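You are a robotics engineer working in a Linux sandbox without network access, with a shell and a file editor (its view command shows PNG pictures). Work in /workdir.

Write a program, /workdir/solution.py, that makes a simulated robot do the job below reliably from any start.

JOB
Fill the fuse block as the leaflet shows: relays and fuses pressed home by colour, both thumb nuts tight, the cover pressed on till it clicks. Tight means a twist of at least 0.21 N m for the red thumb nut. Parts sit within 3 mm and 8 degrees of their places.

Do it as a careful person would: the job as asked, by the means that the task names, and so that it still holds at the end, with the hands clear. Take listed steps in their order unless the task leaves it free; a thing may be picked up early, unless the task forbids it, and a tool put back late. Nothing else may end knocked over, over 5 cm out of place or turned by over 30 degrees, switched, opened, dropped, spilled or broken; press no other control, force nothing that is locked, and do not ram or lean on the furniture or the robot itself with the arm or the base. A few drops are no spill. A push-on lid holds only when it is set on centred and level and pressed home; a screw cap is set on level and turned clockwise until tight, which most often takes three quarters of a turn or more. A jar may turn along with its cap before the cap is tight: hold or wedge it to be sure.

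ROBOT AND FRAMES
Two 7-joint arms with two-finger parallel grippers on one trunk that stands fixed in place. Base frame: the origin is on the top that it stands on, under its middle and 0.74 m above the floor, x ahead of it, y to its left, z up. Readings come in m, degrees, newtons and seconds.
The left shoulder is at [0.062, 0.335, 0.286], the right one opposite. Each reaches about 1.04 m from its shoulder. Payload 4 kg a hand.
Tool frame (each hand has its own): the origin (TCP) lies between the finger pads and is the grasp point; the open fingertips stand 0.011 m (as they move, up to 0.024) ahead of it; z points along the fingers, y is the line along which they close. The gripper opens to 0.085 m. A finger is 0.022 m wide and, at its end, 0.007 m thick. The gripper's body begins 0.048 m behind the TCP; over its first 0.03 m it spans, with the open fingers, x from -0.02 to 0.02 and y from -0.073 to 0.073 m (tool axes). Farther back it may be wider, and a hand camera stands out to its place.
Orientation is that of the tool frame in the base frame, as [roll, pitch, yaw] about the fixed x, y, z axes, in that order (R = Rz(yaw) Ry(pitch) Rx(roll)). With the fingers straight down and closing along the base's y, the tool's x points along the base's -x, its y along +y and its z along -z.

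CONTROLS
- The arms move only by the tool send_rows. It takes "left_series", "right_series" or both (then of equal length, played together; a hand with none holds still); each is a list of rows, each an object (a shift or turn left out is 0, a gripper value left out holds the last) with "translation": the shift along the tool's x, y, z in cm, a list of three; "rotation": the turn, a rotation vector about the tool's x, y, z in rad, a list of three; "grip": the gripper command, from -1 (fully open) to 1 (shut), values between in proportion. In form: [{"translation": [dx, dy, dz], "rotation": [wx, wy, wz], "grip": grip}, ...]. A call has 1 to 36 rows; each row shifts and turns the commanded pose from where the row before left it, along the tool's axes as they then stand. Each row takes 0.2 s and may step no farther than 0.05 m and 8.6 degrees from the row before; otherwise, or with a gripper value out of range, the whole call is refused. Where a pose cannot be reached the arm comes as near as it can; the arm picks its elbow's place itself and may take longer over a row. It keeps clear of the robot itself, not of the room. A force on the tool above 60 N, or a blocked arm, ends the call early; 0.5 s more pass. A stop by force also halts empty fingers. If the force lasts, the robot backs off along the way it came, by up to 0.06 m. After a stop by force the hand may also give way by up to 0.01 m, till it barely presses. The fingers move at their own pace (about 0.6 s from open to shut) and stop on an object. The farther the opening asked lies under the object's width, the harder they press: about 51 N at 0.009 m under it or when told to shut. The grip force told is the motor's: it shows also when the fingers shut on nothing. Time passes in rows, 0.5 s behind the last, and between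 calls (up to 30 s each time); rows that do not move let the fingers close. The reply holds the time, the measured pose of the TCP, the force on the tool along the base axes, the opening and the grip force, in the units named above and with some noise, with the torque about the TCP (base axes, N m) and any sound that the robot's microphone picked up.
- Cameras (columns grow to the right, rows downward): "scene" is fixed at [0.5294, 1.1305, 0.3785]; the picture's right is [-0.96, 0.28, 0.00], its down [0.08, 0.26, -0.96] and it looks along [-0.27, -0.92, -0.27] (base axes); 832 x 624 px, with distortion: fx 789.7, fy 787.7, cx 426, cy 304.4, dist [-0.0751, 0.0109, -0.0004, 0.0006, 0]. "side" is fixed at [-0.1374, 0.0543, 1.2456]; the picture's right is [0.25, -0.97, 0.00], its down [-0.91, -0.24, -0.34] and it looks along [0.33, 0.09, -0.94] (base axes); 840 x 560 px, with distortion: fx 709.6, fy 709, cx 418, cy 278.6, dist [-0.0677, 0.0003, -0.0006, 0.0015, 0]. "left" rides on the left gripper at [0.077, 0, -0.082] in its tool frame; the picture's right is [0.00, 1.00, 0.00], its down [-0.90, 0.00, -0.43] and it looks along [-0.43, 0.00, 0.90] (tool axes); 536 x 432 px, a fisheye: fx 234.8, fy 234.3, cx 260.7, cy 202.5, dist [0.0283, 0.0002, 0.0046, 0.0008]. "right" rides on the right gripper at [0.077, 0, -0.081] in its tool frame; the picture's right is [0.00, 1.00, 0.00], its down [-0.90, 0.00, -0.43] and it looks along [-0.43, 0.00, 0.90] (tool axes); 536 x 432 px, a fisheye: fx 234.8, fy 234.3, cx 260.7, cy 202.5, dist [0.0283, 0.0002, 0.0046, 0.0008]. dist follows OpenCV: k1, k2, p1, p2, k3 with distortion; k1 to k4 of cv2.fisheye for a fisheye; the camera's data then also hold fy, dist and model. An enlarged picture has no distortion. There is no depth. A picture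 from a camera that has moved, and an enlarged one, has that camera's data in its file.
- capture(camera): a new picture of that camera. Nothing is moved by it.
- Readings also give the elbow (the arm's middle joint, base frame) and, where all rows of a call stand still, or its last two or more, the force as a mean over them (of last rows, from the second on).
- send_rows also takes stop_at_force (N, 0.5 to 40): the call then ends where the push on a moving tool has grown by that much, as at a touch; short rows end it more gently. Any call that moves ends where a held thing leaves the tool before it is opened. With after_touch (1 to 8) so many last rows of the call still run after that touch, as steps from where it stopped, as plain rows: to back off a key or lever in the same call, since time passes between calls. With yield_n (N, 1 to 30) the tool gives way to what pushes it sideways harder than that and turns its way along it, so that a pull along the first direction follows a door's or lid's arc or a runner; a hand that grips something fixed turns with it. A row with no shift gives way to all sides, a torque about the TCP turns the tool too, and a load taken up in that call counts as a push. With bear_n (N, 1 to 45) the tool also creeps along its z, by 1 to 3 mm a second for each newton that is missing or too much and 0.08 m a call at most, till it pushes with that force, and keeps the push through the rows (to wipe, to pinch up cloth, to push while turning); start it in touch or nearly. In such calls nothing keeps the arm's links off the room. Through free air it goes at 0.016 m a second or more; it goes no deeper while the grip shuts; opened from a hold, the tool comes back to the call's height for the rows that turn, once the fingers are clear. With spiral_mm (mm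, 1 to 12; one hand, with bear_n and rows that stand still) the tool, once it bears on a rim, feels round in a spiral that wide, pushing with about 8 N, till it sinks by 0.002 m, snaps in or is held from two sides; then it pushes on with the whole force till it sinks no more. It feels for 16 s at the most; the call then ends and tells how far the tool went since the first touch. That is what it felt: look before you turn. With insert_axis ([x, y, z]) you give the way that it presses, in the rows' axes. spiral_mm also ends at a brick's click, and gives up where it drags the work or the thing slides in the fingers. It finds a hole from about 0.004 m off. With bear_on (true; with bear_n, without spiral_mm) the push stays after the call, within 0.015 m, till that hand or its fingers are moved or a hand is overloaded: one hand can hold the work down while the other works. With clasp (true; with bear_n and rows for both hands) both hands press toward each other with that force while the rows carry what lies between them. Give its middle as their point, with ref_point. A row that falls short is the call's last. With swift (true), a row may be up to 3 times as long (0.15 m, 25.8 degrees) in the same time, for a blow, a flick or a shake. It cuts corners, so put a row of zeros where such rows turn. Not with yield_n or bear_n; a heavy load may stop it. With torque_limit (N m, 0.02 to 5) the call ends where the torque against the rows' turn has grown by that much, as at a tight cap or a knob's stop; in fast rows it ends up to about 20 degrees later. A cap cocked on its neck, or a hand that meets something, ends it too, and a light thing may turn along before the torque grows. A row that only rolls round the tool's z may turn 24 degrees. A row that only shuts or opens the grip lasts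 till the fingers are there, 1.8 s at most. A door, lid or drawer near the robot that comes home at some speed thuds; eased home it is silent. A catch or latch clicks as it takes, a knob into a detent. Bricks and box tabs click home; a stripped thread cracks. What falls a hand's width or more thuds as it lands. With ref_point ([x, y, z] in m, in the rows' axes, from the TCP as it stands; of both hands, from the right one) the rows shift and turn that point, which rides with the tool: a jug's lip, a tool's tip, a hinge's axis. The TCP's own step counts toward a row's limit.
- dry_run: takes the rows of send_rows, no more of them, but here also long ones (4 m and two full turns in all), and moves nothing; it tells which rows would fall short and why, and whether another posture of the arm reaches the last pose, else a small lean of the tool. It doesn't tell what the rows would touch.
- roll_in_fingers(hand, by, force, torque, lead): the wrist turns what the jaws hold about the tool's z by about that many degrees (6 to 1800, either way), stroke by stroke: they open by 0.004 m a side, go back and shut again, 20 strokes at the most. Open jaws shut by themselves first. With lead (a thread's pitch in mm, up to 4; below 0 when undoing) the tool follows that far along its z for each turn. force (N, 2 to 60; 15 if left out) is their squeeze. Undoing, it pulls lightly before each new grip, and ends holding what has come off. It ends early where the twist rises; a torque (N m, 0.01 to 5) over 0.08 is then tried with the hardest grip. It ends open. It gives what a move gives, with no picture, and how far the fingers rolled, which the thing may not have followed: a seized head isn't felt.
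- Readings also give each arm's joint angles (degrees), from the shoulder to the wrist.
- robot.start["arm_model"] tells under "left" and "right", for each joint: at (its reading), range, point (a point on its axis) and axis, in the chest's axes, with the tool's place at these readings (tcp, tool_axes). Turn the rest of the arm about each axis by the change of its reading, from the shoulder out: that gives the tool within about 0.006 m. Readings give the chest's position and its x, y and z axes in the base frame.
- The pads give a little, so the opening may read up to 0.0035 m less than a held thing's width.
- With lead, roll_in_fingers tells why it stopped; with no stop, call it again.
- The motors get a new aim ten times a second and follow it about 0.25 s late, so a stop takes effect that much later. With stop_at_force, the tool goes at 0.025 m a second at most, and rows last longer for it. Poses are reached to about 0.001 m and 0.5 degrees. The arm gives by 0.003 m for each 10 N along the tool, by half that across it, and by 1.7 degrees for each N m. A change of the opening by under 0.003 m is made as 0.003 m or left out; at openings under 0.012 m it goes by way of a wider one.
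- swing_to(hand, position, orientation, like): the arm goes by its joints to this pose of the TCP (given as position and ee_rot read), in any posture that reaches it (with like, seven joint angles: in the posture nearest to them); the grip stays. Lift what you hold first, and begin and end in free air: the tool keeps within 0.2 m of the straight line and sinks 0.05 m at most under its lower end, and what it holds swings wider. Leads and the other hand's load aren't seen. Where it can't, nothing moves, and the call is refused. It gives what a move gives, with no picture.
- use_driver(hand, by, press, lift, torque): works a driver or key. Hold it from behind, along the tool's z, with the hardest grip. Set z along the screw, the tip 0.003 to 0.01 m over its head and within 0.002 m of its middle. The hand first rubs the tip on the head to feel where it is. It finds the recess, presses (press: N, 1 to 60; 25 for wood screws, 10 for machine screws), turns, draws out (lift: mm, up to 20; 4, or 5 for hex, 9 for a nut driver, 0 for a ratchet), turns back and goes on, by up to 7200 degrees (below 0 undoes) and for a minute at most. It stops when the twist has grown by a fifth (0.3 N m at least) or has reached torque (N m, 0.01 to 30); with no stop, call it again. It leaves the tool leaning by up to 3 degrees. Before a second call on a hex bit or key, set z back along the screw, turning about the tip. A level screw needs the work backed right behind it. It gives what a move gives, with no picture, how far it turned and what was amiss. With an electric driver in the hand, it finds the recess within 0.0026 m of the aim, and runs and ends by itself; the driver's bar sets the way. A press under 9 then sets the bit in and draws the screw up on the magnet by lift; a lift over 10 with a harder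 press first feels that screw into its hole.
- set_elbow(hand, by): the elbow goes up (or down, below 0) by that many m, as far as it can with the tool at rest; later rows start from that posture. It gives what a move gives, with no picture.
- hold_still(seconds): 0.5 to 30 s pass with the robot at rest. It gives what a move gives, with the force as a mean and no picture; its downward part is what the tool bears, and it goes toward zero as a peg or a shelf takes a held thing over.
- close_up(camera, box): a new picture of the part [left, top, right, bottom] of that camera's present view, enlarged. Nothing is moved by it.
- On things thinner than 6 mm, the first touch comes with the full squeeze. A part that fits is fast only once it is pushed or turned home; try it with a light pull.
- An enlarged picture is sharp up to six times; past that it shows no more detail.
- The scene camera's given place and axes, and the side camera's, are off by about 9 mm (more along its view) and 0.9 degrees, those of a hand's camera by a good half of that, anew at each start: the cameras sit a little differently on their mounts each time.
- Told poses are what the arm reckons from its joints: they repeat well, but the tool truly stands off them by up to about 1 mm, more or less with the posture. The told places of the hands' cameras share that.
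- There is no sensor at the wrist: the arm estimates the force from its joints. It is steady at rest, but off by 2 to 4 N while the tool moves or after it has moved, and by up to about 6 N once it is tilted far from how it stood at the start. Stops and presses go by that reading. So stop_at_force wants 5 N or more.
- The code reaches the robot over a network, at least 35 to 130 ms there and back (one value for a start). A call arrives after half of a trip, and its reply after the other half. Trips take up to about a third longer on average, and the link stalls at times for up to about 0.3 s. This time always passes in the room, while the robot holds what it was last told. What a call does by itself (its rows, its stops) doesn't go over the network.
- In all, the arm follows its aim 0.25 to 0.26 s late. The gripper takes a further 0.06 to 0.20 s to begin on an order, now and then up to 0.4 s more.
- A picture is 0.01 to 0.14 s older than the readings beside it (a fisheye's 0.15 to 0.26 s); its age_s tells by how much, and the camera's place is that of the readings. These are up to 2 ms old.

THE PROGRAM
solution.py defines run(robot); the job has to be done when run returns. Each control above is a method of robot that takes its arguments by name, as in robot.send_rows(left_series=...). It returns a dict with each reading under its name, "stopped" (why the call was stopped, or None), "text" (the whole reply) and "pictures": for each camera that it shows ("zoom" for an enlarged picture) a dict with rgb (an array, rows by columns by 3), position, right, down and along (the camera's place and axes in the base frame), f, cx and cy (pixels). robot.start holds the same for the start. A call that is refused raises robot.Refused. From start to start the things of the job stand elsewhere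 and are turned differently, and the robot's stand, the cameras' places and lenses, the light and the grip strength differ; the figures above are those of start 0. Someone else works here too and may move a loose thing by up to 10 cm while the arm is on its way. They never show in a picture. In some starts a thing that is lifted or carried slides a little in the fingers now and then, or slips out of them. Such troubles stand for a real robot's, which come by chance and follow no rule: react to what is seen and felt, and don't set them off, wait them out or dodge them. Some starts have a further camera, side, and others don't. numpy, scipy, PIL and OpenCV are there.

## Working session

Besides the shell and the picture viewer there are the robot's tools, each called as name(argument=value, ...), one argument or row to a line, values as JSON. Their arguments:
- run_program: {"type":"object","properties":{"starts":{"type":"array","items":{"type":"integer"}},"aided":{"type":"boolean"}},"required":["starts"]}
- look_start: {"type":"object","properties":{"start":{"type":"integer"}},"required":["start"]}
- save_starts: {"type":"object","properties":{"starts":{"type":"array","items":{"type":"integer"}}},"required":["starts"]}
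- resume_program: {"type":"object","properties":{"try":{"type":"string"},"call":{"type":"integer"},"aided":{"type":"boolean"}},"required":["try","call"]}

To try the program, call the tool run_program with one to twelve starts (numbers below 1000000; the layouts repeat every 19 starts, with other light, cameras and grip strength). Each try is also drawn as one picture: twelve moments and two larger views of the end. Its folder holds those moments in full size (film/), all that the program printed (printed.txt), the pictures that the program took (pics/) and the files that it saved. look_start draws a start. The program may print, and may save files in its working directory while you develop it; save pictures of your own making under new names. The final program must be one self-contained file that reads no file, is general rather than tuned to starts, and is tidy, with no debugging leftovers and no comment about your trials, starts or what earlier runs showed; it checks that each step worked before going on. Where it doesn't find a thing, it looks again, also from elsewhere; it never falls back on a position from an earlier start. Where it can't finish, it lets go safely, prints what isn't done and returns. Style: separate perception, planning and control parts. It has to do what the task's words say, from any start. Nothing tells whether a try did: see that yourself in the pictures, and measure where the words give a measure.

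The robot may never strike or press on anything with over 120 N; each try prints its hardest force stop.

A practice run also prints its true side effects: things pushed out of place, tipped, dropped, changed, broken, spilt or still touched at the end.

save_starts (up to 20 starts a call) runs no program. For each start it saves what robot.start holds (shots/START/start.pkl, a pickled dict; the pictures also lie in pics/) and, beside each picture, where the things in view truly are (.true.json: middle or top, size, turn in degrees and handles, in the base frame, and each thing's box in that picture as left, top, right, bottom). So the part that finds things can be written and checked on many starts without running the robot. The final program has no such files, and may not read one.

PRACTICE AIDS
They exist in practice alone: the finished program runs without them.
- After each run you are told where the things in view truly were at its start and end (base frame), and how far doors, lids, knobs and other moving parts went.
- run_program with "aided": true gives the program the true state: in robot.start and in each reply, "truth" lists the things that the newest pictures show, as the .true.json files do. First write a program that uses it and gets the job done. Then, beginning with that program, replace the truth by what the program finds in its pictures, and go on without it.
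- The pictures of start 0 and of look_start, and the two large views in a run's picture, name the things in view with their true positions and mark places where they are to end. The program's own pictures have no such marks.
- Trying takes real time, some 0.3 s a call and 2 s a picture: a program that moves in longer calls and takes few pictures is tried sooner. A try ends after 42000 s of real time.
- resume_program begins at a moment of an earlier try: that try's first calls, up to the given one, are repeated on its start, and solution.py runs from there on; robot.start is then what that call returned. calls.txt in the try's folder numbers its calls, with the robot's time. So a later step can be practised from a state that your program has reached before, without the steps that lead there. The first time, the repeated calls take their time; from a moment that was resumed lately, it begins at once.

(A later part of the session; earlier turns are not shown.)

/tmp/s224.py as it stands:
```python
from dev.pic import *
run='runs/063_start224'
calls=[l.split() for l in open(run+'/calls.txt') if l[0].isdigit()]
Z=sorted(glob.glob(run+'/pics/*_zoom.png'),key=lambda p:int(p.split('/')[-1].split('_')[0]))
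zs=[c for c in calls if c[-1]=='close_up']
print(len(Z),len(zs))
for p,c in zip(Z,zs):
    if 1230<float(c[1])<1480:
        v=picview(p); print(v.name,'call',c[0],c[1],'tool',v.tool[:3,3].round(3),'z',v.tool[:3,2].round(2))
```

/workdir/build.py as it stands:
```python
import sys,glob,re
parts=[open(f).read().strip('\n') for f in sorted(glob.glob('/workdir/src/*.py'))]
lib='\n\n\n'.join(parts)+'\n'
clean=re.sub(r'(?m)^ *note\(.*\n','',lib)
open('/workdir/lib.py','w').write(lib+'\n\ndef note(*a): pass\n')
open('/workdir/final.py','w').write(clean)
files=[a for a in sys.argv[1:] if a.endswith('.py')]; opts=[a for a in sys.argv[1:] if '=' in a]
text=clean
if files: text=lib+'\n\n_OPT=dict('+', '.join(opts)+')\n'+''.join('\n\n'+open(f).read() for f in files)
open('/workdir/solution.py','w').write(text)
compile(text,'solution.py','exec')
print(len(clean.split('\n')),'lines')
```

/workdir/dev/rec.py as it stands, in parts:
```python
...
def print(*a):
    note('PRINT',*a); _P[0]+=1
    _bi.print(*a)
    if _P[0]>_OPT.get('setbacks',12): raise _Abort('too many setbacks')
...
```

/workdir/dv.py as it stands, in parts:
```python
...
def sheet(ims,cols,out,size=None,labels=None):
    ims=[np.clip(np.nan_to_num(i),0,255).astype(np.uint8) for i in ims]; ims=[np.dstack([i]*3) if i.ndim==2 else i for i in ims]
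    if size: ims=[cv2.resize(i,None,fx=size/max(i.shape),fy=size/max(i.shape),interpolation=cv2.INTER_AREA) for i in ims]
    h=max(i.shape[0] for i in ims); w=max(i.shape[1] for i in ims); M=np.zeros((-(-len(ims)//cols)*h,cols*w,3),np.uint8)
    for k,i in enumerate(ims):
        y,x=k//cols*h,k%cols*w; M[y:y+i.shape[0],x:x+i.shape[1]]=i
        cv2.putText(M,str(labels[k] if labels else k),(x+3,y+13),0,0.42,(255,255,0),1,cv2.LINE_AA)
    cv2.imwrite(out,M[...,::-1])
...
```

```bash
cd /workdir && sed -i 's/1230<float(c\[1\])<1480/1560<float(c[1])<1830/' /tmp/s224.py && ./py /tmp/s224.py
```

```text
148 148
669_zoom call 620 1573.5 tool [ 0.18 -0.11  0.1 ] z [ 0.  0. -1.]
673_zoom call 624 1580.0 tool [ 0.17 -0.12  0.1 ] z [ 0.  0. -1.]
675_zoom call 626 1582.4 tool [ 0.17 -0.12  0.05] z [ 0.  0. -1.]
688_zoom call 638 1618.0 tool [0.42 0.02 0.14] z [ 0.   -0.71 -0.7 ]
689_zoom call 639 1618.1 tool [ 0.42 -0.07  0.2 ] z [ 0.01  0.7  -0.71]
691_zoom call 641 1620.2 tool [0.42 0.02 0.14] z [ 0.   -0.71 -0.7 ]
692_zoom call 642 1620.3 tool [ 0.42 -0.04  0.17] z [ 0.01  0.7  -0.72]
701_zoom call 651 1636.1 tool [ 0.26 -0.13  0.09] z [ 0.  0. -1.]
718_zoom call 667 1655.7 tool [ 0.26 -0.13  0.14] z [-0.  0. -1.]
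724_zoom call 673 1687.7 tool [ 0.09 -0.47  0.07] z [ 0.25  0.66 -0.71]
726_zoom call 675 1690.1 tool [ 0.1  -0.44  0.04] z [ 0.25  0.66 -0.71]
743_zoom call 690 1739.3 tool [ 0.43 -0.01  0.1 ] z [-0.36  0.61 -0.7 ]
746_zoom call 693 1745.2 tool [ 0.36 -0.54  0.23] z [ 0.  0. -1.]
750_zoom call 697 1753.9 tool [0.42 0.01 0.11] z [-0. -0. -1.]
753_zoom call 700 1757.5 tool [ 0.36 -0.54  0.23] z [ 0.  0. -1.]
759_zoom call 706 1773.4 tool [0.42 0.01 0.09] z [-0.  0. -1.]
761_zoom call 708 1775.7 tool [0.42 0.01 0.05] z [-0. -0. -1.]
770_zoom call 717 1798.9 tool [ 0.42 -0.02  0.14] z [-0.    0.71 -0.71]
771_zoom call 718 1799.0 tool [0.42 0.07 0.2 ] z [-0.   -0.7  -0.71]
773_zoom call 720 1801.0 tool [ 0.42 -0.02  0.14] z [-0.    0.71 -0.71]
774_zoom call 721 1801.2 tool [0.42 0.04 0.17] z [-0.01 -0.67 -0.75]
784_zoom call 731 1820.8 tool [ 0.26 -0.15  0.09] z [-0.   -0.01 -1.  ]
```

```bash
cd /workdir && sed -n 672,692p runs/063_start224/calls.txt | tr '\n' ';' && ./py - <<'E'
from dv import *
ps=['724','726','743','750']
sheet([cv2.imread(f'runs/063_start224/pics/{p}_zoom.png')[...,::-1] for p in ps],4,'/tmp/s224.png',330,ps)
E
```

```text
672 1687.6 s send_rows;673 1687.7 s close_up;674 1690.0 s send_rows;675 1690.1 s close_up;676 1691.3 s send_rows;677 1692.7 s send_rows;678 1693.9 s send_rows;679 1696.1 s send_rows;680 1709.3 s swing_to;681 1717.5 s swing_to;682 1725.6 s swing_to;683 1727.0 s send_rows;684 1728.8 s send_rows;685 1733.2 s swing_to;686 1734.4 s send_rows;687 1736.0 s send_rows;688 1737.0 s send_rows;689 1739.2 s send_rows;690 1739.3 s close_up;691 1744.1 s swing_to;692 1745.1 s send_rows;
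```

View /tmp/s224.png

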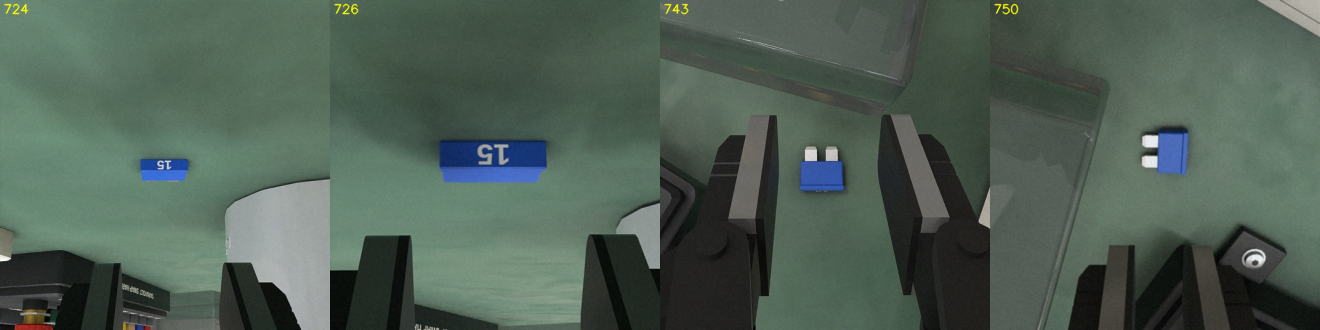

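```bash
cd /workdir && cat > solution.py <<'E'
import pickle
def run(robot):
    s=robot.start
    print(s['text'][:1100])
    out={'start':{k:v for k,v in s.items() if k!='pictures'}}
    for c in ('scene','right','left'):
        out[c]=robot.capture(camera=c)['pictures'][c]
    pickle.dump(out,open('look.pkl','wb'))
E
```

```text
(no output)
```

resume_program(
  try="063_start224",
  call=683,
  aided=true,
)

```text
start 224: the program ran to its end; ended at 1727 s after 3 calls; force stops 1, the hardest at 66 N; side effects: fb blade5 is still touched; fb cover is still touched; picture: runs/064_start224/film.png
truly, at the start (base frame, m): main fuse middle [0.333, -0.556, 0.028], turned -90.0 degrees; black plug-in relay middle [0.442, -0.468, 0.014], turned -111.0 degrees; grey plug-in relay middle [0.478, -0.377, 0.014], turned 17.0 degrees; green plug-in relay middle [0.383, -0.52, 0.025], turned -90.0 degrees; black plug-in relay middle [0.383, -0.568, 0.025], turned -90.0 degrees; grey plug-in relay middle [0.383, -0.424, 0.025], turned -90.0 degrees; orange maxi fuse middle [0.325, -0.456, 0.023], turned -90.0 degrees; blue maxi fuse middle [0.328, -0.317, 0.004], turned -161.0 degrees; green maxi fuse middle [0.325, -0.498, 0.023], turned -90.0 degrees; red maxi fuse middle [0.325, -0.414, 0.023], turned -90.0 degrees; red blade fuse middle [0.269, -0.455, 0.021], turned -90.0 degrees; blue blade fuse middle [0.169, -0.311, 0.002], turned 129.0 degrees; beige blade fuse middle [0.269, -0.513, 0.021], turned -90.0 degrees; yellow blade fuse middle [0.224, -0.306, 0.002], turned -106.0 degrees; blue blade fuse middle [0.117, -0.411, 0.002], turned -21.0 degrees; green blade fuse middle [0.269, -0.426, 0.021], turned -90.0 degrees
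truly, at the end (base frame, m): main fuse middle [0.277, -0.241, 0.045], turned 90.0 degrees; black plug-in relay middle [0.359, -0.208, 0.055], turned -90.0 degrees; grey plug-in relay middle [0.359, -0.256, 0.055], turned -90.0 degrees; green plug-in relay middle [0.359, -0.16, 0.055], turned -90.0 degrees; black plug-in relay middle [0.359, -0.064, 0.055], turned -90.0 degrees; grey plug-in relay middle [0.359, -0.112, 0.055], turned -90.0 degrees; orange maxi fuse middle [0.3, -0.057, 0.054], turned -90.0 degrees; blue maxi fuse middle [0.3, -0.096, 0.054], turned 90.0 degrees; green maxi fuse middle [0.3, -0.135, 0.054], turned -90.0 degrees; red maxi fuse middle [0.3, -0.174, 0.054], turned 90.0 degrees; red blade fuse middle [0.263, -0.051, 0.046], turned 90.0 degrees; blue blade fuse middle [0.263, -0.077, 0.046], turned 90.0 degrees; beige blade fuse middle [0.263, -0.103, 0.046], turned 90.0 degrees; yellow blade fuse middle [0.263, -0.129, 0.046], turned 90.0 degrees; blue blade fuse middle [0.42, 0.041, 0.068], turned -149.0 degrees; green blade fuse middle [0.269, -0.426, 0.021], turned -90.0 degrees
t: 1726.6
left_position: [0.4197, 0.0695, 0.1912]
left_ee_rot: [179.8, 44.9, 89.7]
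left_force: [0.9, -1.8, 0.8]
left_wrist_torque: [0.4, -0.08, -0.24]
left_opening: 0.0259
left_gripper_force: 0.1
left_joint angles: [9.2, 25.2, 3.6, 119.5, -64.8, 52.8, -46.3]
left_elbow: [0.238, 0.307, 0.6661]
right_position: [0.4317, 0.0209, 0.082]
right_ee_rot: [178.0, -47.8, 122.5]
right_force: [2.2, 2.4, 2.4]
right_wrist_torque: [-0.16, 0.35, 0.31]
right_opening: 0.0192
right_gripper_force: 52.6
right_joint angles: [14.1, 51.8, -5.0, 93.5, -51.1, 60.1, 140.7]
right_elbow: [0.381, -0.2551, 0.5468]
right joints allow a turn about the tool's z of: [330.0, -120.0]
chest position: [-0.0001, 0.0001, 0.2859]
chest axes: [[1.0, 0.0, 0.0], [0.0, 1.0, 0.0], [0.0, 0.0, 1.0]]
stops so far: 1, the hardest at 66 N
stopped in row 3 (right hand): the force on the tool passed its limit at 66 N (the readings are from after the stop); the commanded pose is now the measured one
```

```bash
cd /workdir && python build.py && md5sum solution.py && ls runs/064_start224 runs/064_start224/pics
```

```text
2798 lines
f751191b1ecc526b9224e9ee6e276503  solution.py
runs/064_start224:
calls.txt
film
film.png
look.pkl
pics
printed.txt
solution.py

runs/064_start224/pics:
735_scene.json
735_scene.png
736_right.json
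736_right.png
737_left.json
737_left.png
```

```bash
cd /workdir && ./py - <<'E'
from dv import *
ps=['735_scene','736_right','737_left']
sheet([cv2.imread(f'runs/064_start224/pics/{p}.png')[...,::-1] for p in ps],3,'/tmp/s224.png',520,ps)
E
cat src/34_overview.py src/39_scene.py
```

```text
# ======================================================================================
# Perception: the large things, from an overview of the bench
# ======================================================================================

def greenness(rgb):
    return (rgb[..., 1] - rgb[..., 0]) / (rgb[..., 1] + rgb[..., 0] + 20.0)


def white_balance(views):
    """The gains that make the large white things in a camera's wide views a pale cream."""
    pixels = np.vstack([view.rgb[:view.size[1] // 2].reshape(-1, 3) for view in views])
    pixels = pixels[pixels.max(1) < 252]
    white = np.median(pixels[pixels.min(1) >= np.percentile(pixels.min(1), 95)], 0)
    gains = np.array([1.0, 0.985, 0.94]) / white
    return gains / gains.mean()


class Overhead:
    """Wide views laid flat onto one level, as a map: rows along x, columns along y."""
    STEP = 2.5 * MM
    CORNER = np.array([-0.15, -1.1])

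    def __init__(self, views, height, known=()):
        grid = np.stack(np.mgrid[:400, :880], -1) * self.STEP + self.CORNER
        points = np.dstack([grid, np.full(grid.shape[:2], height)])
        self.rgb, best = np.zeros((*grid.shape[:2], 3), np.float32), np.full(grid.shape[:2], 0.6)
        for view in views:
            pixels, steepness = view.project(points), unit(view.eye - points)[..., 2]
            across, down = np.moveaxis((pixels - view.centre) / view.focal, -1, 0)
            past_fingers = (down < 0.13) | ((np.abs(across) < 0.27) & (down < 0.45))
            clear = view.holds(pixels) & past_fingers & (np.hypot(across, down) < 1.0) & (steepness > 0.6)
            colours = pick_pixels(view.colours, pixels)
            bench = clear & (greenness(colours) > 0.04)
            take = clear & (steepness > best)
            if bench.sum() > 1000:
                self.rgb[take], best[take] = colours[take] * 110 / np.median(colours[bench]), steepness[take]
        self.seen = best > 0.6
        self.hue, self.saturation, self.value = np.moveaxis(cv2.cvtColor(self.rgb, cv2.COLOR_RGB2HSV), -1, 0)
        self.green = greenness(self.rgb) > 0.04
        spots = cv2.findNonZero(cv2.erode(np.uint8(self.green & (self.hue < 180) & (self.value > 70)), np.ones((9, 9))))
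        self.bench = cv2.fillConvexPoly(np.zeros(best.shape, np.uint8), cv2.convexHull(spots), 1) > 0
        self.dark = np.clip((125 - self.value) / 50, 0, 1) * (self.bench & ~self.green)
        self.white = np.clip((self.rgb.min(2) - 120) / 20, 0, 1) * (self.bench & ~self.green)
        self.open = self.bench & (self.clearances(known) > 25 * MM)

    def place(self, cells):
        return np.asarray(cells) * self.STEP + self.CORNER

    def cells(self, points):
        return (np.asarray(points)[..., :2] - self.CORNER) / self.STEP

    def near(self, point, reach=0.05):
        """Whether some of the bench lies within reach of a point."""
        low, high = np.maximum(self.cells([point - reach, point + reach]), 0).astype(int)
        return self.bench[low[0]:high[0], low[1]:high[1]].any()

    def clearances(self, bodies, bench_edge=False):
        """For each cell, how far it is from the nearest body as seen from above, or else from the bench's edge."""
        covered = np.uint8(~self.bench & bench_edge)
        for shape, pose in bodies:
            outline = cv2.convexHull(np.int32(self.cells(carry(pose, shape.corners))[:, ::-1]))
            cv2.fillConvexPoly(covered, outline, 1)
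        return cv2.distanceTransform(1 - covered, cv2.DIST_L2, 3) * self.STEP

    def matches(self, image, layers, count=3, headings=range(0, 360, 3)):
        """The level poses on the open bench at which a pattern fits the image best, with their scores.

        The pattern is painted in layers; each is a weight for the image's mean over it and
        a list of rectangles (width, depth, x, y in mm).
        """
        reach = max(np.hypot(w / 2 + abs(x), d / 2 + abs(y)) for _, layer in layers for w, d, x, y in layer)
        half = int(reach * MM / self.STEP)
        offsets = np.stack(np.mgrid[-half:half + 1, -half:half + 1], -1) * self.STEP / MM
        best, turned = np.zeros(image.shape), np.zeros(image.shape)
        for heading in headings:
            local, painted = offsets @ turn('z', heading)[:2, :2], np.full(offsets.shape[:2], -1)
            for number, (_, layer) in enumerate(layers):
                for width, depth, x, y in layer:
                    painted[(np.abs(local[..., 0] - x) <= width / 2) & (np.abs(local[..., 1] - y) <= depth / 2)] = number
            pattern = sum(weight * (painted == number) / np.sum(painted == number)
                          for number, (weight, _) in enumerate(layers))
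            score = cv2.filter2D(np.float32(image), -1, np.float32(pattern)) * self.open
            turned[score > best], best = heading, np.maximum(best, score)
        found = []
        for _ in range(count):
            row, column = np.unravel_index(best.argmax(), best.shape)
            found.append((shift(*self.place((row, column))) @ turn('z', turned[row, column]), best[row, column]))
            cv2.circle(best, (int(column), int(row)), 16, 0, -1)
        return found


def spot_block(views):
    """Roughly where the block may be, the likeliest pose first."""
    overhead = Overhead(views, 40 * MM)
    sockets = [(*SOCKETS[seat.kind][0], *seat.pose[:2, 3] / MM) for seat in SEATS if seat.kind in SOCKETS]
    return overhead.matches(overhead.dark, [(-0.4, [(295, 180, 0, -45)]), (1, [(262, 148, 0, -45)]), (-0.3, sockets)])


def spot_tray(views, known):
    overhead = Overhead(views, TRAY_TOP, known)
    pockets = [(22, 22, x, 58) for x in range(-96, 97, 48)]
    return overhead.matches(overhead.white, [(-0.8, [(280, 192, 0, 0)]), (1, [(255, 167, 0, 0)]), (-0.2, pockets)])


def spot_cover(views, known):
    """Candidates for the smoked cover: a dark handle on a dull patch of bench."""
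    overhead = Overhead(views, 70 * MM, known)
    dull = np.clip(1 - greenness(overhead.rgb) / np.median(greenness(overhead.rgb)[overhead.green]), 0, 1)
    shade = (np.log(110 / np.clip(overhead.value, 30, 110)) + 0.5 * dull) * (overhead.seen & overhead.open)
    layers = [(0.5, [(250, 135, 0, 0)]), (-1, [(100, 45, 0, 0)]), (1, [(70, 13, 0, 0)])]
    return overhead.matches(shade, layers, 5, range(0, 180, 3))


def spot_leaflet(views, known):
    overhead = Overhead(views, 0.0, known)
    layers = [(-1, [(470, 35, 0, -2.5)]), (1, [(430, 15, 0, 7.5)])]
    return overhead.matches(overhead.white, layers, 3, range(-150, -30, 2))


def spot_wall(overhead):
    """The wall is taken to rise where the bench ends, which is a little beyond its outline in the map."""
    far_edge = [np.flatnonzero(column).max() for column in overhead.bench.T if column.any()]
    return shift(overhead.place((np.percentile(far_edge, 75), 0))[0] + 10 * MM)


def spot_clutter(views):
    """Bodies for the large, brightly coloured things that have no part in the job."""
    overhead = Overhead(views, 20 * MM)
    coloured = np.uint8((overhead.saturation > 0.5) & (overhead.value > 70) & ~overhead.green)
    bodies = []
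    for outline in cv2.findContours(coloured, cv2.RETR_EXTERNAL, cv2.CHAIN_APPROX_SIMPLE)[0]:
        centre, size, angle = cv2.minAreaRect(np.ascontiguousarray(outline[:, 0, ::-1]))
        width, depth = np.array(size) * overhead.STEP / MM
        if cv2.contourArea(outline) * overhead.STEP ** 2 > (36 * MM) ** 2 and min(width, depth) > 50:
            shape = Shape([box(width + 15, depth + 15, 0, min(max(width, depth), 140))], 10)
            bodies.append((shape, shift(*overhead.place(centre)) @ turn('z', angle)))
    return bodies
# ======================================================================================
# Perception: what is known to be where
# ======================================================================================

@dataclass
class Scene:
    fixtures: list                                  # the robot's own feet, the leaflet and clutter
    block: np.ndarray = None
    tray: np.ndarray = None
    loose: list = field(default_factory=list)       # the cover too
    fitted: dict = field(default_factory=dict)      # parts by their seats
    bench: Overhead = None

    def bodies(self, without=None, loose=True):
        large = [(shape, pose) for shape, pose in ((BLOCK, self.block), (TRAY, self.tray)) if pose is not None]
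        parts = [*self.fitted.values(), *(self.loose if loose else ())]
        return self.fixtures + large + [part.body for part in parts if part is not without]

    def loose_for(self, seat):
        """The loose parts that belong in a seat. One that has come to lie on the block goes before the others."""
        parts = [part for part in self.loose if part.kind is seat.kind and part.colour == seat.colour]
        return [part for part in parts if self.on_block(part)][:1] or parts

    def on_block(self, part):
        return part.middle[2] > 35 * MM and room([part.body], [(BLOCK, self.block)]) < 10 * MM

    def on_stud(self, part, seat):
        """Whether a nut stands on a seat's stud, so that its thread may have taken."""
        offset = (part.pose - self.block @ seat.pose)[:3, 3]
        return part.kind is NUT and part.pose[2, 2] > 0.9 and np.linalg.norm(offset[:2]) < 4 * MM and offset[2] < NUT.engage

    def lacking(self):
        """The kinds and colours of which fewer parts are known than the empty seats need."""
        needed = Counter((seat.kind, seat.colour) for seat in SEATS if seat not in self.fitted)
        return needed - Counter((part.kind, part.colour) for part in self.loose)

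    def is_wedged(self, part):
        """Whether a part stands on its pins in the tray where this has no place for them."""
        local = invert(self.tray) @ part.pose
        return (part.kind in SOCKETS and local[2, 2] > 0.9
                and TRAY.distances(carry(local, part.kind.shape.corners)).min() < 2 * MM
                and all(np.linalg.norm((place - local)[:2, 3]) > 5 * MM for _, place in TRAY_PLACES))

    def free_spots(self, radius):
        """Places on the bare bench with room around a thing of that radius, the most central first."""
        space = self.bench.clearances(self.bodies(), bench_edge=True)
        cells = np.argwhere(space[::12, ::12] > radius + 25 * MM) * 12
        spots = self.bench.place(cells)
        return spots[np.argsort(np.linalg.norm(spots - [0.3, 0], axis=1) - np.minimum(space[tuple(cells.T)], radius + 0.05))]
```

View /tmp/s224.png

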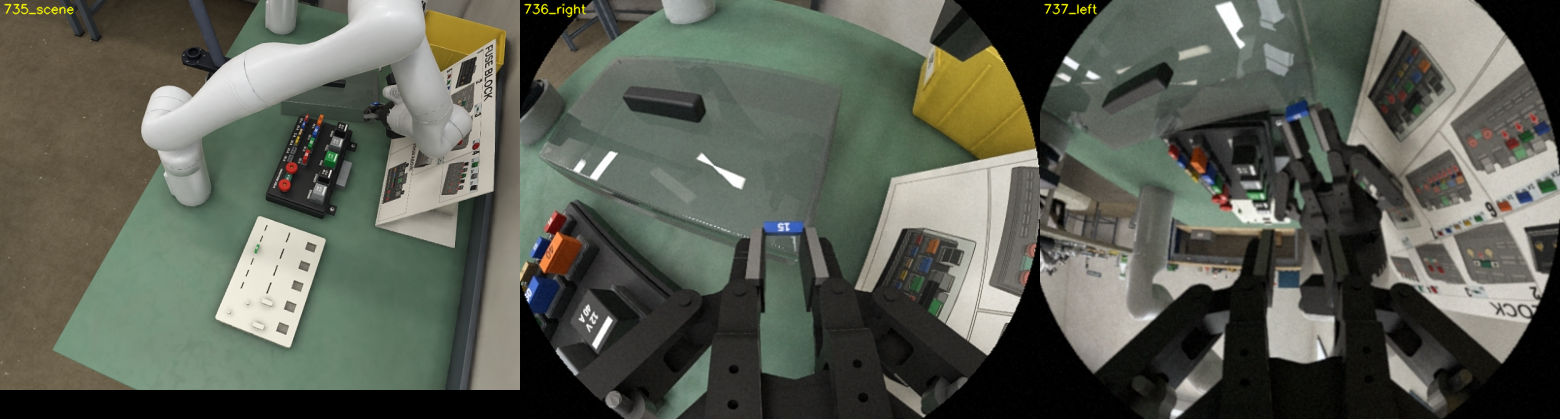

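```bash
cd /workdir && sed -i 's/1560<float(c\[1\])<1830/(100<float(c[1])<215 or float(c[1])>1880)/' /tmp/s224.py && ./py /tmp/s224.py; ./py - <<'E'
from dv import *
a=cv2.imread('runs/063_start224/pics/000_scene.png')[...,::-1]; b=cv2.imread('runs/064_start224/pics/735_scene.png')[...,::-1]
import glob
F=sorted(glob.glob('runs/063_start224/film/*')); print(F)
E
```

```text
148 148
058_zoom call 45 100.9 tool [ 0.35 -0.17  0.17] z [-0.  0. -1.]
062_zoom call 48 107.6 tool [ 0.29 -0.22  0.19] z [-0.28 -0.14 -0.95]
066_zoom call 51 115.8 tool [ 0.28 -0.04  0.17] z [-0. -0. -1.]
069_zoom call 54 119.8 tool [ 0.35 -0.18  0.15] z [-0.28 -0.14 -0.95]
073_zoom call 57 134.0 tool [ 0.36 -0.41  0.23] z [-0.  0. -1.]
078_zoom call 61 147.5 tool [0.28 0.13 0.28] z [ 0.  0. -1.]
081_zoom call 64 150.3 tool [ 0.33 -0.32  0.28] z [ 0. -0. -1.]
085_zoom call 67 155.7 tool [ 0.25 -0.38  0.27] z [-0.25  0.19 -0.95]
088_zoom call 70 161.1 tool [ 0.17 -0.44  0.27] z [-0.09  0.3  -0.95]
092_zoom call 73 168.1 tool [ 0.19 -0.18  0.26] z [-0.17 -0.26 -0.95]
095_zoom call 76 173.7 tool [ 0.33 -0.13  0.28] z [-0.  0. -1.]
099_zoom call 79 178.9 tool [ 0.52 -0.32  0.28] z [-0. -0. -1.]
102_zoom call 82 182.4 tool [ 0.48 -0.14  0.28] z [-0. -0. -1.]
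105_zoom call 85 187.1 tool [ 0.37 -0.52  0.28] z [ 0. -0. -1.]
109_zoom call 88 193.6 tool [ 0.21 -0.55  0.28] z [-0.  0. -1.]
114_zoom call 92 203.1 tool [ 0.33 -0.56  0.12] z [ 0.    0.34 -0.94]
116_zoom call 94 206.2 tool [ 0.33 -0.57  0.08] z [ 0.    0.34 -0.94]
827_zoom call 773 1892.6 tool [ 0.26 -0.16  0.14] z [ 0.03  0.01 -1.  ]
831_zoom call 777 1900.9 tool [ 0.27 -0.44  0.12] z [ 0.    0.34 -0.94]
833_zoom call 779 1903.2 tool [ 0.27 -0.43  0.07] z [ 0.    0.34 -0.94]
843_zoom call 788 1923.1 tool [ 0.26 -0.17  0.09] z [-0.   -0.34 -0.94]
857_zoom call 802 1940.2 tool [ 0.26 -0.17  0.14] z [ 0.   -0.34 -0.94]
861_zoom call 806 1949.6 tool [0.23 0.07 0.15] z [ 0.  0. -1.]
863_zoom call 808 1951.6 tool [0.23 0.06 0.11] z [ 0.   -0.01 -1.  ]
871_zoom call 816 1964.6 tool [ 0.33 -0.4   0.23] z [-0.  0. -1.]
900_zoom call 845 2005.2 tool [0.11 0.05 0.26] z [ 0.04 -0.31 -0.95]
903_zoom call 848 2008.5 tool [0.23 0.12 0.28] z [-0.  0. -1.]
909_zoom call 854 2022.5 tool [0.29 0.08 0.15] z [ 0.  0. -1.]
912_zoom call 856 2025.0 tool [0.29 0.08 0.11] z [ 0.   -0.01 -1.  ]
920_zoom call 864 2039.0 tool [ 0.31 -0.16  0.13] z [ 0. -0. -1.]
932_zoom call 876 2054.8 tool [ 0.31 -0.16  0.18] z [-0.  0. -1.]
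['runs/063_start224/film/00_0s.png', 'runs/063_start224/film/01_55s.png', 'runs/063_start224/film/02_95s.png', 'runs/063_start224/film/03_133s.png', 'runs/063_start224/film/04_203s.png', 'runs/063_start224/film/05_383s.png', 'runs/063_start224/film/06_697s.png', 'runs/063_start224/film/07_978s.png', 'runs/063_start224/film/08_1337s.png', 'runs/063_start224/film/09_1563s.png', 'runs/063_start224/film/10_1825s.png', 'runs/063_start224/film/11_2065s.png']
```

```bash
cd /workdir && ./py - <<'E'
from dv import *
R='runs/063_start224/'
ps=['078','861','863','903','909']
ims=[cv2.imread(R+f'pics/{p}_zoom.png')[...,::-1] for p in ps]
for f in ('00_0s','09_1563s','10_1825s'):
    im=cv2.imread(R+f'film/{f}.png')[...,::-1]; h,w=im.shape[:2]; ims.append(im[:int(.45*h),int(.42*w):int(.42*w)+int(.45*h)].copy()); ps.append(f)
sheet(ims,4,'/tmp/s224.png',380,ps)
E
grep -n "COVER" src/20_things.py src/38_parts.py src/32_fit.py | cut -c1-190; cat src/32_fit.py
```

```text
src/20_things.py:165:COVER = Kind('cover', Shape([box(71, 13, 54, 76.5, rounding=1.5),
src/20_things.py:199:    + seat_row(COVER, [('top', 'black')], 0, 0, -45.5, 26.2))
src/38_parts.py:130:        self.covers = [part for part in known if part.kind is COVER]
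src/38_parts.py:131:        small = [part.body for part in known if part.kind is not COVER]
src/38_parts.py:178:        tops = [(COVER.shape.solids[1], cover.pose) for cover in self.covers]
src/38_parts.py:285:    if closely and quality < GOOD_MATCH and part.kind is not COVER:
# ======================================================================================
# Perception: fitting a shape to the edges in pictures
# ======================================================================================

def hidden(points, eye, bodies, grown=0.0):
    """Which of the points the bodies, pairs of shape and pose, keep from the eye."""
    result = np.zeros(len(points), bool)
    if not len(points):
        return result
    centre = points.mean(0)
    spread, way = np.linalg.norm(points - centre, axis=1).max(), unit(eye - centre)
    for shape, pose in bodies:
        if np.linalg.norm(np.cross(carry(pose, shape.middle) - centre, way)) < spread + shape.radius:
            back = invert(pose)
            enter, leave = shape.crossings(carry(back, points), carry(back, eye), grown)
            result |= ((enter < leave) & (leave > 0) & (leave < 1)).any(0)
    return result


class Outline:
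    """The points of a placed shape's edges that a view should show."""

    def __init__(self, shape, pose, view, blockers=()):
        eye = carry(invert(pose), view.eye)
        sight = unit(eye - shape.cores)
        first, second = (shape.firsts * sight).sum(1) > 0, (shape.seconds * sight).sum(1) > 0
        keep = np.flatnonzero((first != second) | (first & shape.creased))
        rim, owners = (first != second)[keep], shape.owners[keep]
        bisectors = unit(shape.firsts[keep] + shape.seconds[keep])
        across = np.cross(shape.tangents[keep], sight[keep])
        lengths = shape.lengths[keep] * np.linalg.norm(across, axis=1)
        across = unit(across) * np.where((across * bisectors).sum(1) < 0, -1, 1)[:, None]
        points = shape.cores[keep] + shape.roundings[keep, None] * np.where(rim[:, None], across, bisectors)
        enter, leave = shape.crossings(points, eye)
        others = (enter < leave) & (owners != np.arange(len(enter))[:, None])
        on_body = shape.is_body[owners] & (owners >= 0)
        rim &= ~(others & (shape.is_body[:, None] == on_body)).any(0)
        points, across = carry(pose, points), across @ pose[:3, :3].T
        pixels = view.project(points)
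        unhidden = ~(others & (leave > 0)).any(0)
        seen = unhidden & view.holds(pixels, 3)
        seen[seen] = ~hidden(points[seen] + 0.5 * MM * unit(view.eye - points[seen]), view.eye, blockers)
        self.in_sight = lengths[seen & on_body].sum() / max(lengths[unhidden & on_body].sum(), 1e-9)
        self.view, self.points, self.across, self.pixels = view, points[seen], across[seen], pixels[seen]
        self.body_rim = (rim & on_body)[seen]
        self.weights = (lengths * np.where(rim, 1.0, 0.5))[seen] / MM
        step = view.project(self.points + self.across * 0.1 * MM) - self.pixels
        self.normals, self.scales = unit(step), np.linalg.norm(step, axis=1) / (0.1 * MM)

    def strength(self, offsets, blur=0.0):
        """How clearly (0 to 1) an edge runs the right way, at pixel offsets from the points."""
        xx, xy, yy = np.moveaxis(pick_pixels(self.view.edge_map(blur), self.pixels[:, None] + offsets), -1, 0)
        x, y = self.normals.T[..., None]
        contrast = np.sqrt(np.maximum((xx - yy) * (x * x - y * y) + 4 * xy * x * y, 0))
        return contrast / (contrast + 0.04)

    def match(self, reach):
        """How far outside each point the picture's edge lies, and how clear that edge is."""
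        span = max(reach * np.median(self.scales), 1.5)
        steps = np.arange(-np.ceil(1.5 * span) - 1, np.ceil(1.5 * span) + 2)
        profile = self.strength(self.normals[:, None] * steps[:, None])
        before, here, after = profile[:, :-2], profile[:, 1:-1], profile[:, 2:]
        peaks = here * (here >= before) * (here >= after)
        best = np.argmax(peaks * np.exp(-0.5 * (steps[1:-1] / span) ** 2), axis=1)
        before, here, after, peaks = (a[np.arange(len(best)), best] for a in (before, here, after, peaks))
        fraction = np.clip(0.5 * (after - before) / np.maximum(2 * here - before - after, 1e-6), -0.5, 0.5)
        return (steps[1:-1][best] + fraction) / self.scales, peaks

    def support(self):
        """For each point, 0 to 1: the picture has a clear edge right there."""
        offsets, clarity = self.match(0.6 * MM)
        tolerance = np.where(self.body_rim, 0.3, 0.45) * MM + 0.6 / self.scales
        return np.clip(clarity / 0.6, 0, 1) * np.exp(-0.5 * (offsets / tolerance) ** 2)


def fit_pose(shape, pose, views, spread, blockers=(), axes=np.eye(3), reaches=(3, 2, 1.2, 0.7, 0.5)):
    """Move a shape onto the edges that the views show.

    spread: how far it may be off, in mm along and in degrees about the given axes.
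    """
    pivot = frame(carry(pose, shape.middle), axes)
    prior = 1 / np.r_[np.array(spread[:3]) * MM, np.radians(spread[3:])] ** 2
    motion, now = np.zeros(6), pose
    for reach in np.array(reaches) * MM:
        slopes, offsets, weights = [np.zeros((0, 6))], [[]], [[]]
        for view in views:
            outline = Outline(shape, now, view, [*blockers, *view.hands])
            if len(outline.points):
                offset, clarity = outline.match(reach)
                lever = np.cross(outline.points - carry(now, shape.middle), outline.across)
                slopes.append(np.c_[outline.across @ axes, lever @ axes])
                offsets.append(offset)
                weights.append(outline.weights * clarity ** 2 / (0.4 * MM + 1.5 / outline.scales) ** 2)
        slopes, offsets, weights = map(np.concatenate, (slopes, offsets, weights))
        step = np.zeros(6)
        for _ in range(5):
            trust = weights / (1 + ((slopes @ step - offsets) / (0.4 * reach)) ** 2)
            step = np.linalg.solve(slopes.T * trust @ slopes + np.diag(prior),
                                   slopes.T @ (trust * offsets) - prior * motion)
        motion = motion + step
        now = pivot @ twist(motion) @ invert(pivot) @ pose
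    return now


@dataclass
class Agreement:
    """How well a placed shape agrees with some views."""
    quality: float    # the share of its visible edges that the pictures show, its outline counting double
    gain: float       # mm of edges that are there, less those that are not
    in_sight: float   # the share of its body's edges that the best view can see


def agreement(shape, pose, views, blockers=()):
    shown = expected = gain = in_sight = 0.0
    for view in views:
        outline = Outline(shape, pose, view, [*blockers, *view.hands])
        if len(outline.points):
            support = outline.support()
            shown += outline.weights @ support
            expected += outline.weights.sum()
            gain += outline.weights @ (support - np.where(outline.body_rim, 0.35, 0.45))
            in_sight = max(in_sight, outline.in_sight)
    return Agreement(shown / max(expected, 1.0), gain, in_sight)


def best_of(shape, poses, views, blockers=()):
    """The pose that agrees best with some views, and its quality. The first one has a small lead."""
    matches = [agreement(shape, pose, views, blockers) for pose in poses]
    best = np.argmax([match.gain + 0.04 * abs(match.gain) * (match is matches[0]) for match in matches])
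    return poses[best], matches[best].quality


def slide_onto_edges(shape, pose, view, reach, blockers=()):
    """The best level shift of a shape within some reach, and what it gains."""
    outline = Outline(shape, pose, view, blockers)
    if len(outline.points) < 5:
        return pose, -np.inf
    middle = carry(pose, shape.middle)
    grid = np.linspace(-reach, reach, 13)
    shifts = np.array([(x, y, 0) for x in grid for y in grid])
    blur = max(1, round(0.4 * (grid[1] - grid[0]) * view.scale(middle)))
    gains = outline.weights @ (outline.strength(view.project(middle + shifts) - view.project(middle), blur) - 0.3)
    return frame(shifts[gains.argmax()]) @ pose, gains.max()
```

View /tmp/s224.png

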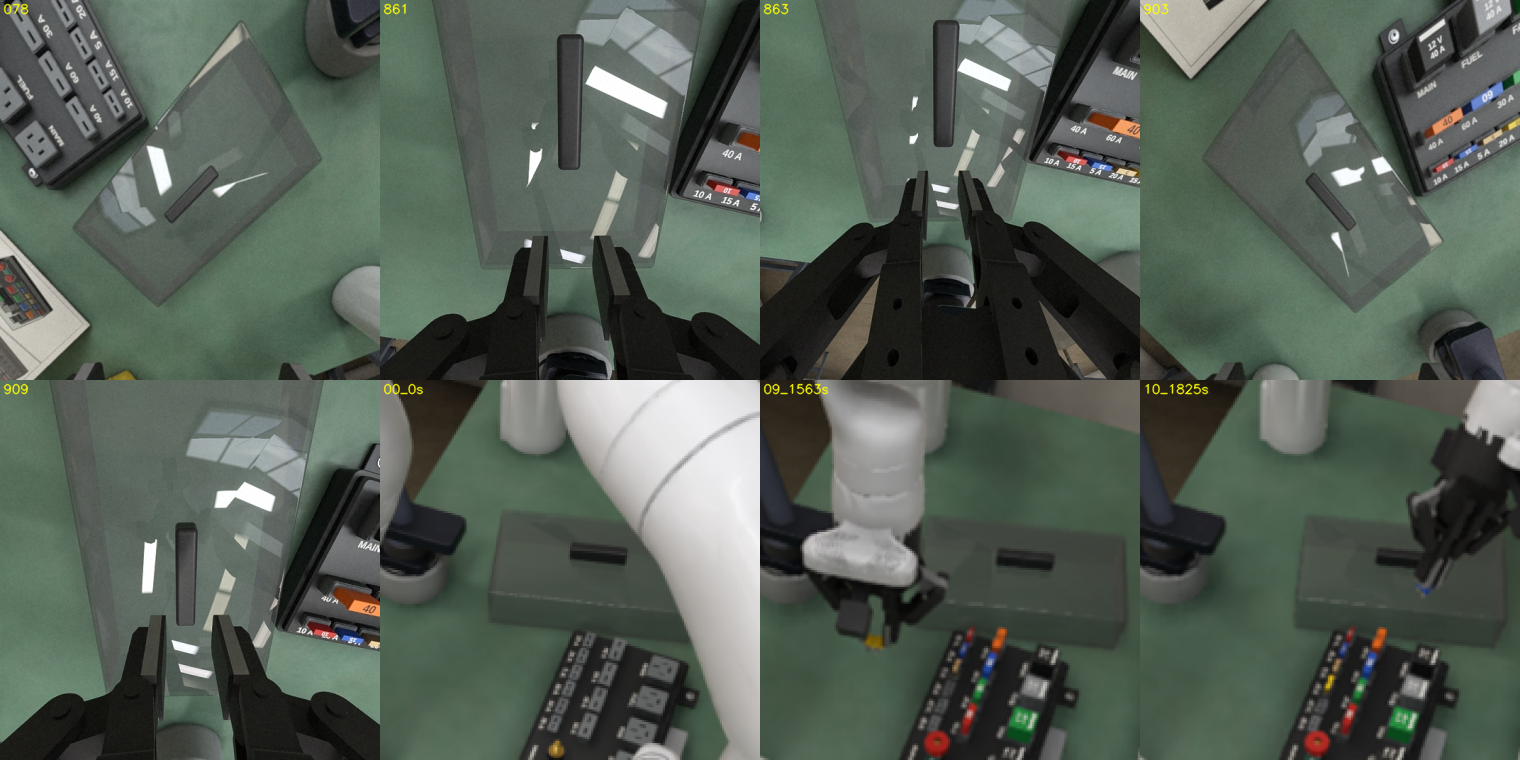

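```bash
cd /workdir; sed -n 262,331p src/38_parts.py; sed -n 160,172p src/20_things.py; grep -n "slide(" src/7*.py | cut -c1-170; ./py - <<'E'
from dv import *
R='runs/063_start224/'; ims=[];ps=['02_95s','04_203s','05_383s','06_697s','07_978s','08_1337s','09_1563s','10_1825s']
for f in ps:
    im=cv2.imread(R+f'film/{f}.png')[...,::-1]; h,w=im.shape[:2]; ims.append(im[:int(.45*h),int(.42*w):int(.42*w)+int(.45*h)].copy())
sheet(ims,4,'/tmp/s224.png',240,ps)
E
```

```text
    if abs(gap) > 3 * MM:
        return None
    return frame(-gap * sight / sight[2]) @ pose


def refit(part, view, scene, closely=False):
    """Match a loose part with a new view. Tells whether it is still there; None if the view can't tell."""
    shape, blockers = part.kind.shape, scene.bodies(without=part)
    if Outline(shape, part.pose, view, [*blockers, *view.hands]).in_sight < 0.6:
        return None

    def fitted(start):
        pose = fit_pose(shape, start, [view], (2, 2, 0.3, 2.5, 2.5, 6), blockers)
        resting = settled(replace(part, pose=pose), view.eye)
        if resting is None:
            return fit_pose(shape, pose, [*part.views[-2:], view], PartFinder.PROPPED, blockers)
        return fit_pose(shape, resting, [view], (1, 1, 0.1, 0.6, 0.6, 3), blockers, reaches=(1, 0.7, 0.5))

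    starts = [part.pose]
    if closely:
        away, level = unit((part.middle - view.eye) * [1, 1, 0]), first_of(settled(part, view.eye, 25), part.pose)
        starts += [frame(away * nudge * MM) @ level for nudge in (0, 2.5, -2.5)]
    pose, quality = best_of(shape, [fitted(start) for start in starts], [view], blockers)
    if closely and quality < GOOD_MATCH and part.kind is not COVER:
        others = [other for other in (*scene.loose, *scene.fitted.values()) if other is not part]
        rival = PartFinder(view, scene, others, [part.kind]).explain(view.project(part.middle), part.colour, 0.5)
        if rival and rival.quality > quality + 0.05:
            pose, quality, part.views = rival.pose, rival.quality, []
    if quality < 0.55 or sunk_into(shape, pose, scene.block):
        return False
    part.pose, part.quality, part.views = pose, quality, [*part.views[-2:], view]
    return True


def sunk_into(shape, pose, block):
    """Whether a part's body would lie inside the bench or the block."""
    corners = carry(pose, shape.body_corners)
    return min(corners[:, 2].min(), BLOCK.distances(carry(invert(block), corners)).min()) < -3 * MM


def fit_held(part, tool, views):
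    """The pose of a part between the pads of a hand at a pose, as some views show it, and its quality.

    One view cannot tell how far the part has slid along the line of sight.
    """
    shape, axes, doubt = part.kind.shape, tool[:3, :3], 1 if len(views) == 1 else 3
    sight = unit((part.middle - views[0].eye) @ axes * [1, 0, 1])
    across = np.cross(sight, [0, 1, 0])
    pivot = frame(part.middle, axes)
    for nudges, angles in (((0, 2, -2), (0,)), ((0, 3, -3, 6, -6), (0, 15, -15))):
        starts = [pivot @ frame((a * across + b * sight) * MM) @ turn('y', angle) @ invert(pivot) @ part.pose
                  for a, b, angle in itertools.product(nudges, nudges[:1 if len(views) == 1 else 3], angles)]
        poses = [fit_pose(shape, start, views, (doubt, 0.7, doubt, 1, 4 * doubt, 1), axes=axes) for start in starts]
        pose, quality = best_of(shape, poses, views)
        if quality > 0.7:
            break
    return pose, quality


def between_pads(part):
    """A held part's pose in the tool's frame, squared up and centred as the shut jaws force it."""
    axes = part.pose[:3, :3]
    if part.kind is NUT:
        facing = np.array([0.0, 1.0, 0.0]) - axes[1, 2] * axes[:, 2]
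    else:
        index = np.abs(axes[1]).argmax()
        facing = axes[:, index] * np.sign(axes[1, index])
    square = Rotation.align_vectors([[0, 1, 0]], [facing])[0].as_matrix()
    middle = carry(part.pose, np.mean(part.kind.shape.bounds, 0))
    return frame(middle * [1, 0, 1], square) @ frame(-middle) @ part.pose
NUT = Kind('thumb nut', Shape([disc(27.8, 8, 18, rounding=0.6), disc(16, 0, 8.5),
                               disc(8.5, 17, 18.1, role='mark'),
                               disc(9.5, -1, 0.1, role='mark', place=HEAD_DOWN)]),
           ('red',), (UPRIGHT, HEAD_DOWN, ON_FACE, turn('x', 54)),
           tuple(range(0, 360, 30)), 9 * MM, 17 * MM)
COVER = Kind('cover', Shape([box(71, 13, 54, 76.5, rounding=1.5),
                             box(265, 150, 0, 54.8, role='metal')], 5),
             ('black',), (UPRIGHT,), (0, 180), 17 * MM, 8 * MM)
LOOSE_KINDS = (MAIN, NUT, RELAY, MAXI, BLADE)


@dataclass(frozen=True, eq=False)
class Seat:
src/72_handling.py:60:            arm.slide(pick.drawn_back(12 * MM), 0.02)
src/72_handling.py:61:            arm.slide(pick.pose, 4 * MM, rest=1, stop_at_force=TOUCH)
src/72_handling.py:71:            arm.slide(pick.drawn_back(25 * MM), 0.02, rest=2)
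src/72_handling.py:96:                arm.slide(pick.drawn_back(30 * MM), 4 * MM, rest=2)
src/72_handling.py:111:            arm.slide(backed(pose, 12 * MM), 0.02)
src/72_handling.py:112:            arm.slide(pose, 4 * MM, rest=1, stop_at_force=TOUCH)
src/72_handling.py:119:        arm.slide(standoff, 7 * MM)
src/72_handling.py:120:        arm.slide(part.pose @ grip.pose, 4 * MM, rest=1, stop_at_force=TOUCH)
src/72_handling.py:154:                taker.slide(backed(part.pose @ grip.pose, 25 * MM), 0.02, rest=2)
src/72_handling.py:176:            arm.slide(place.drawn_back(15 * MM), 0.02)
src/74_fitting.py:62:        arm.slide(tool_for(arm, goal, seat.kind.engage + 12 * MM), 0.02, rest=2)
src/74_fitting.py:73:        arm.slide(tool_for(arm, goal, engage + 3 * MM), 4 * MM, rest=1, stop_at_force=TOUCH)
src/74_fitting.py:88:            arm.slide(tool_for(arm, place, engage + 3 * MM), 4 * MM, rest=1, stop_at_force=TOUCH)
src/74_fitting.py:120:                arm.slide(frame(lower, arm.aim[:3, :3]), 4 * MM, rest=1, stop_at_force=TOUCH)
src/74_fitting.py:128:            arm.slide(pick.drawn_back(25 * MM), 0.02)
src/74_fitting.py:168:            arm.slide(above(touching, 15 * MM), 0.02)
```

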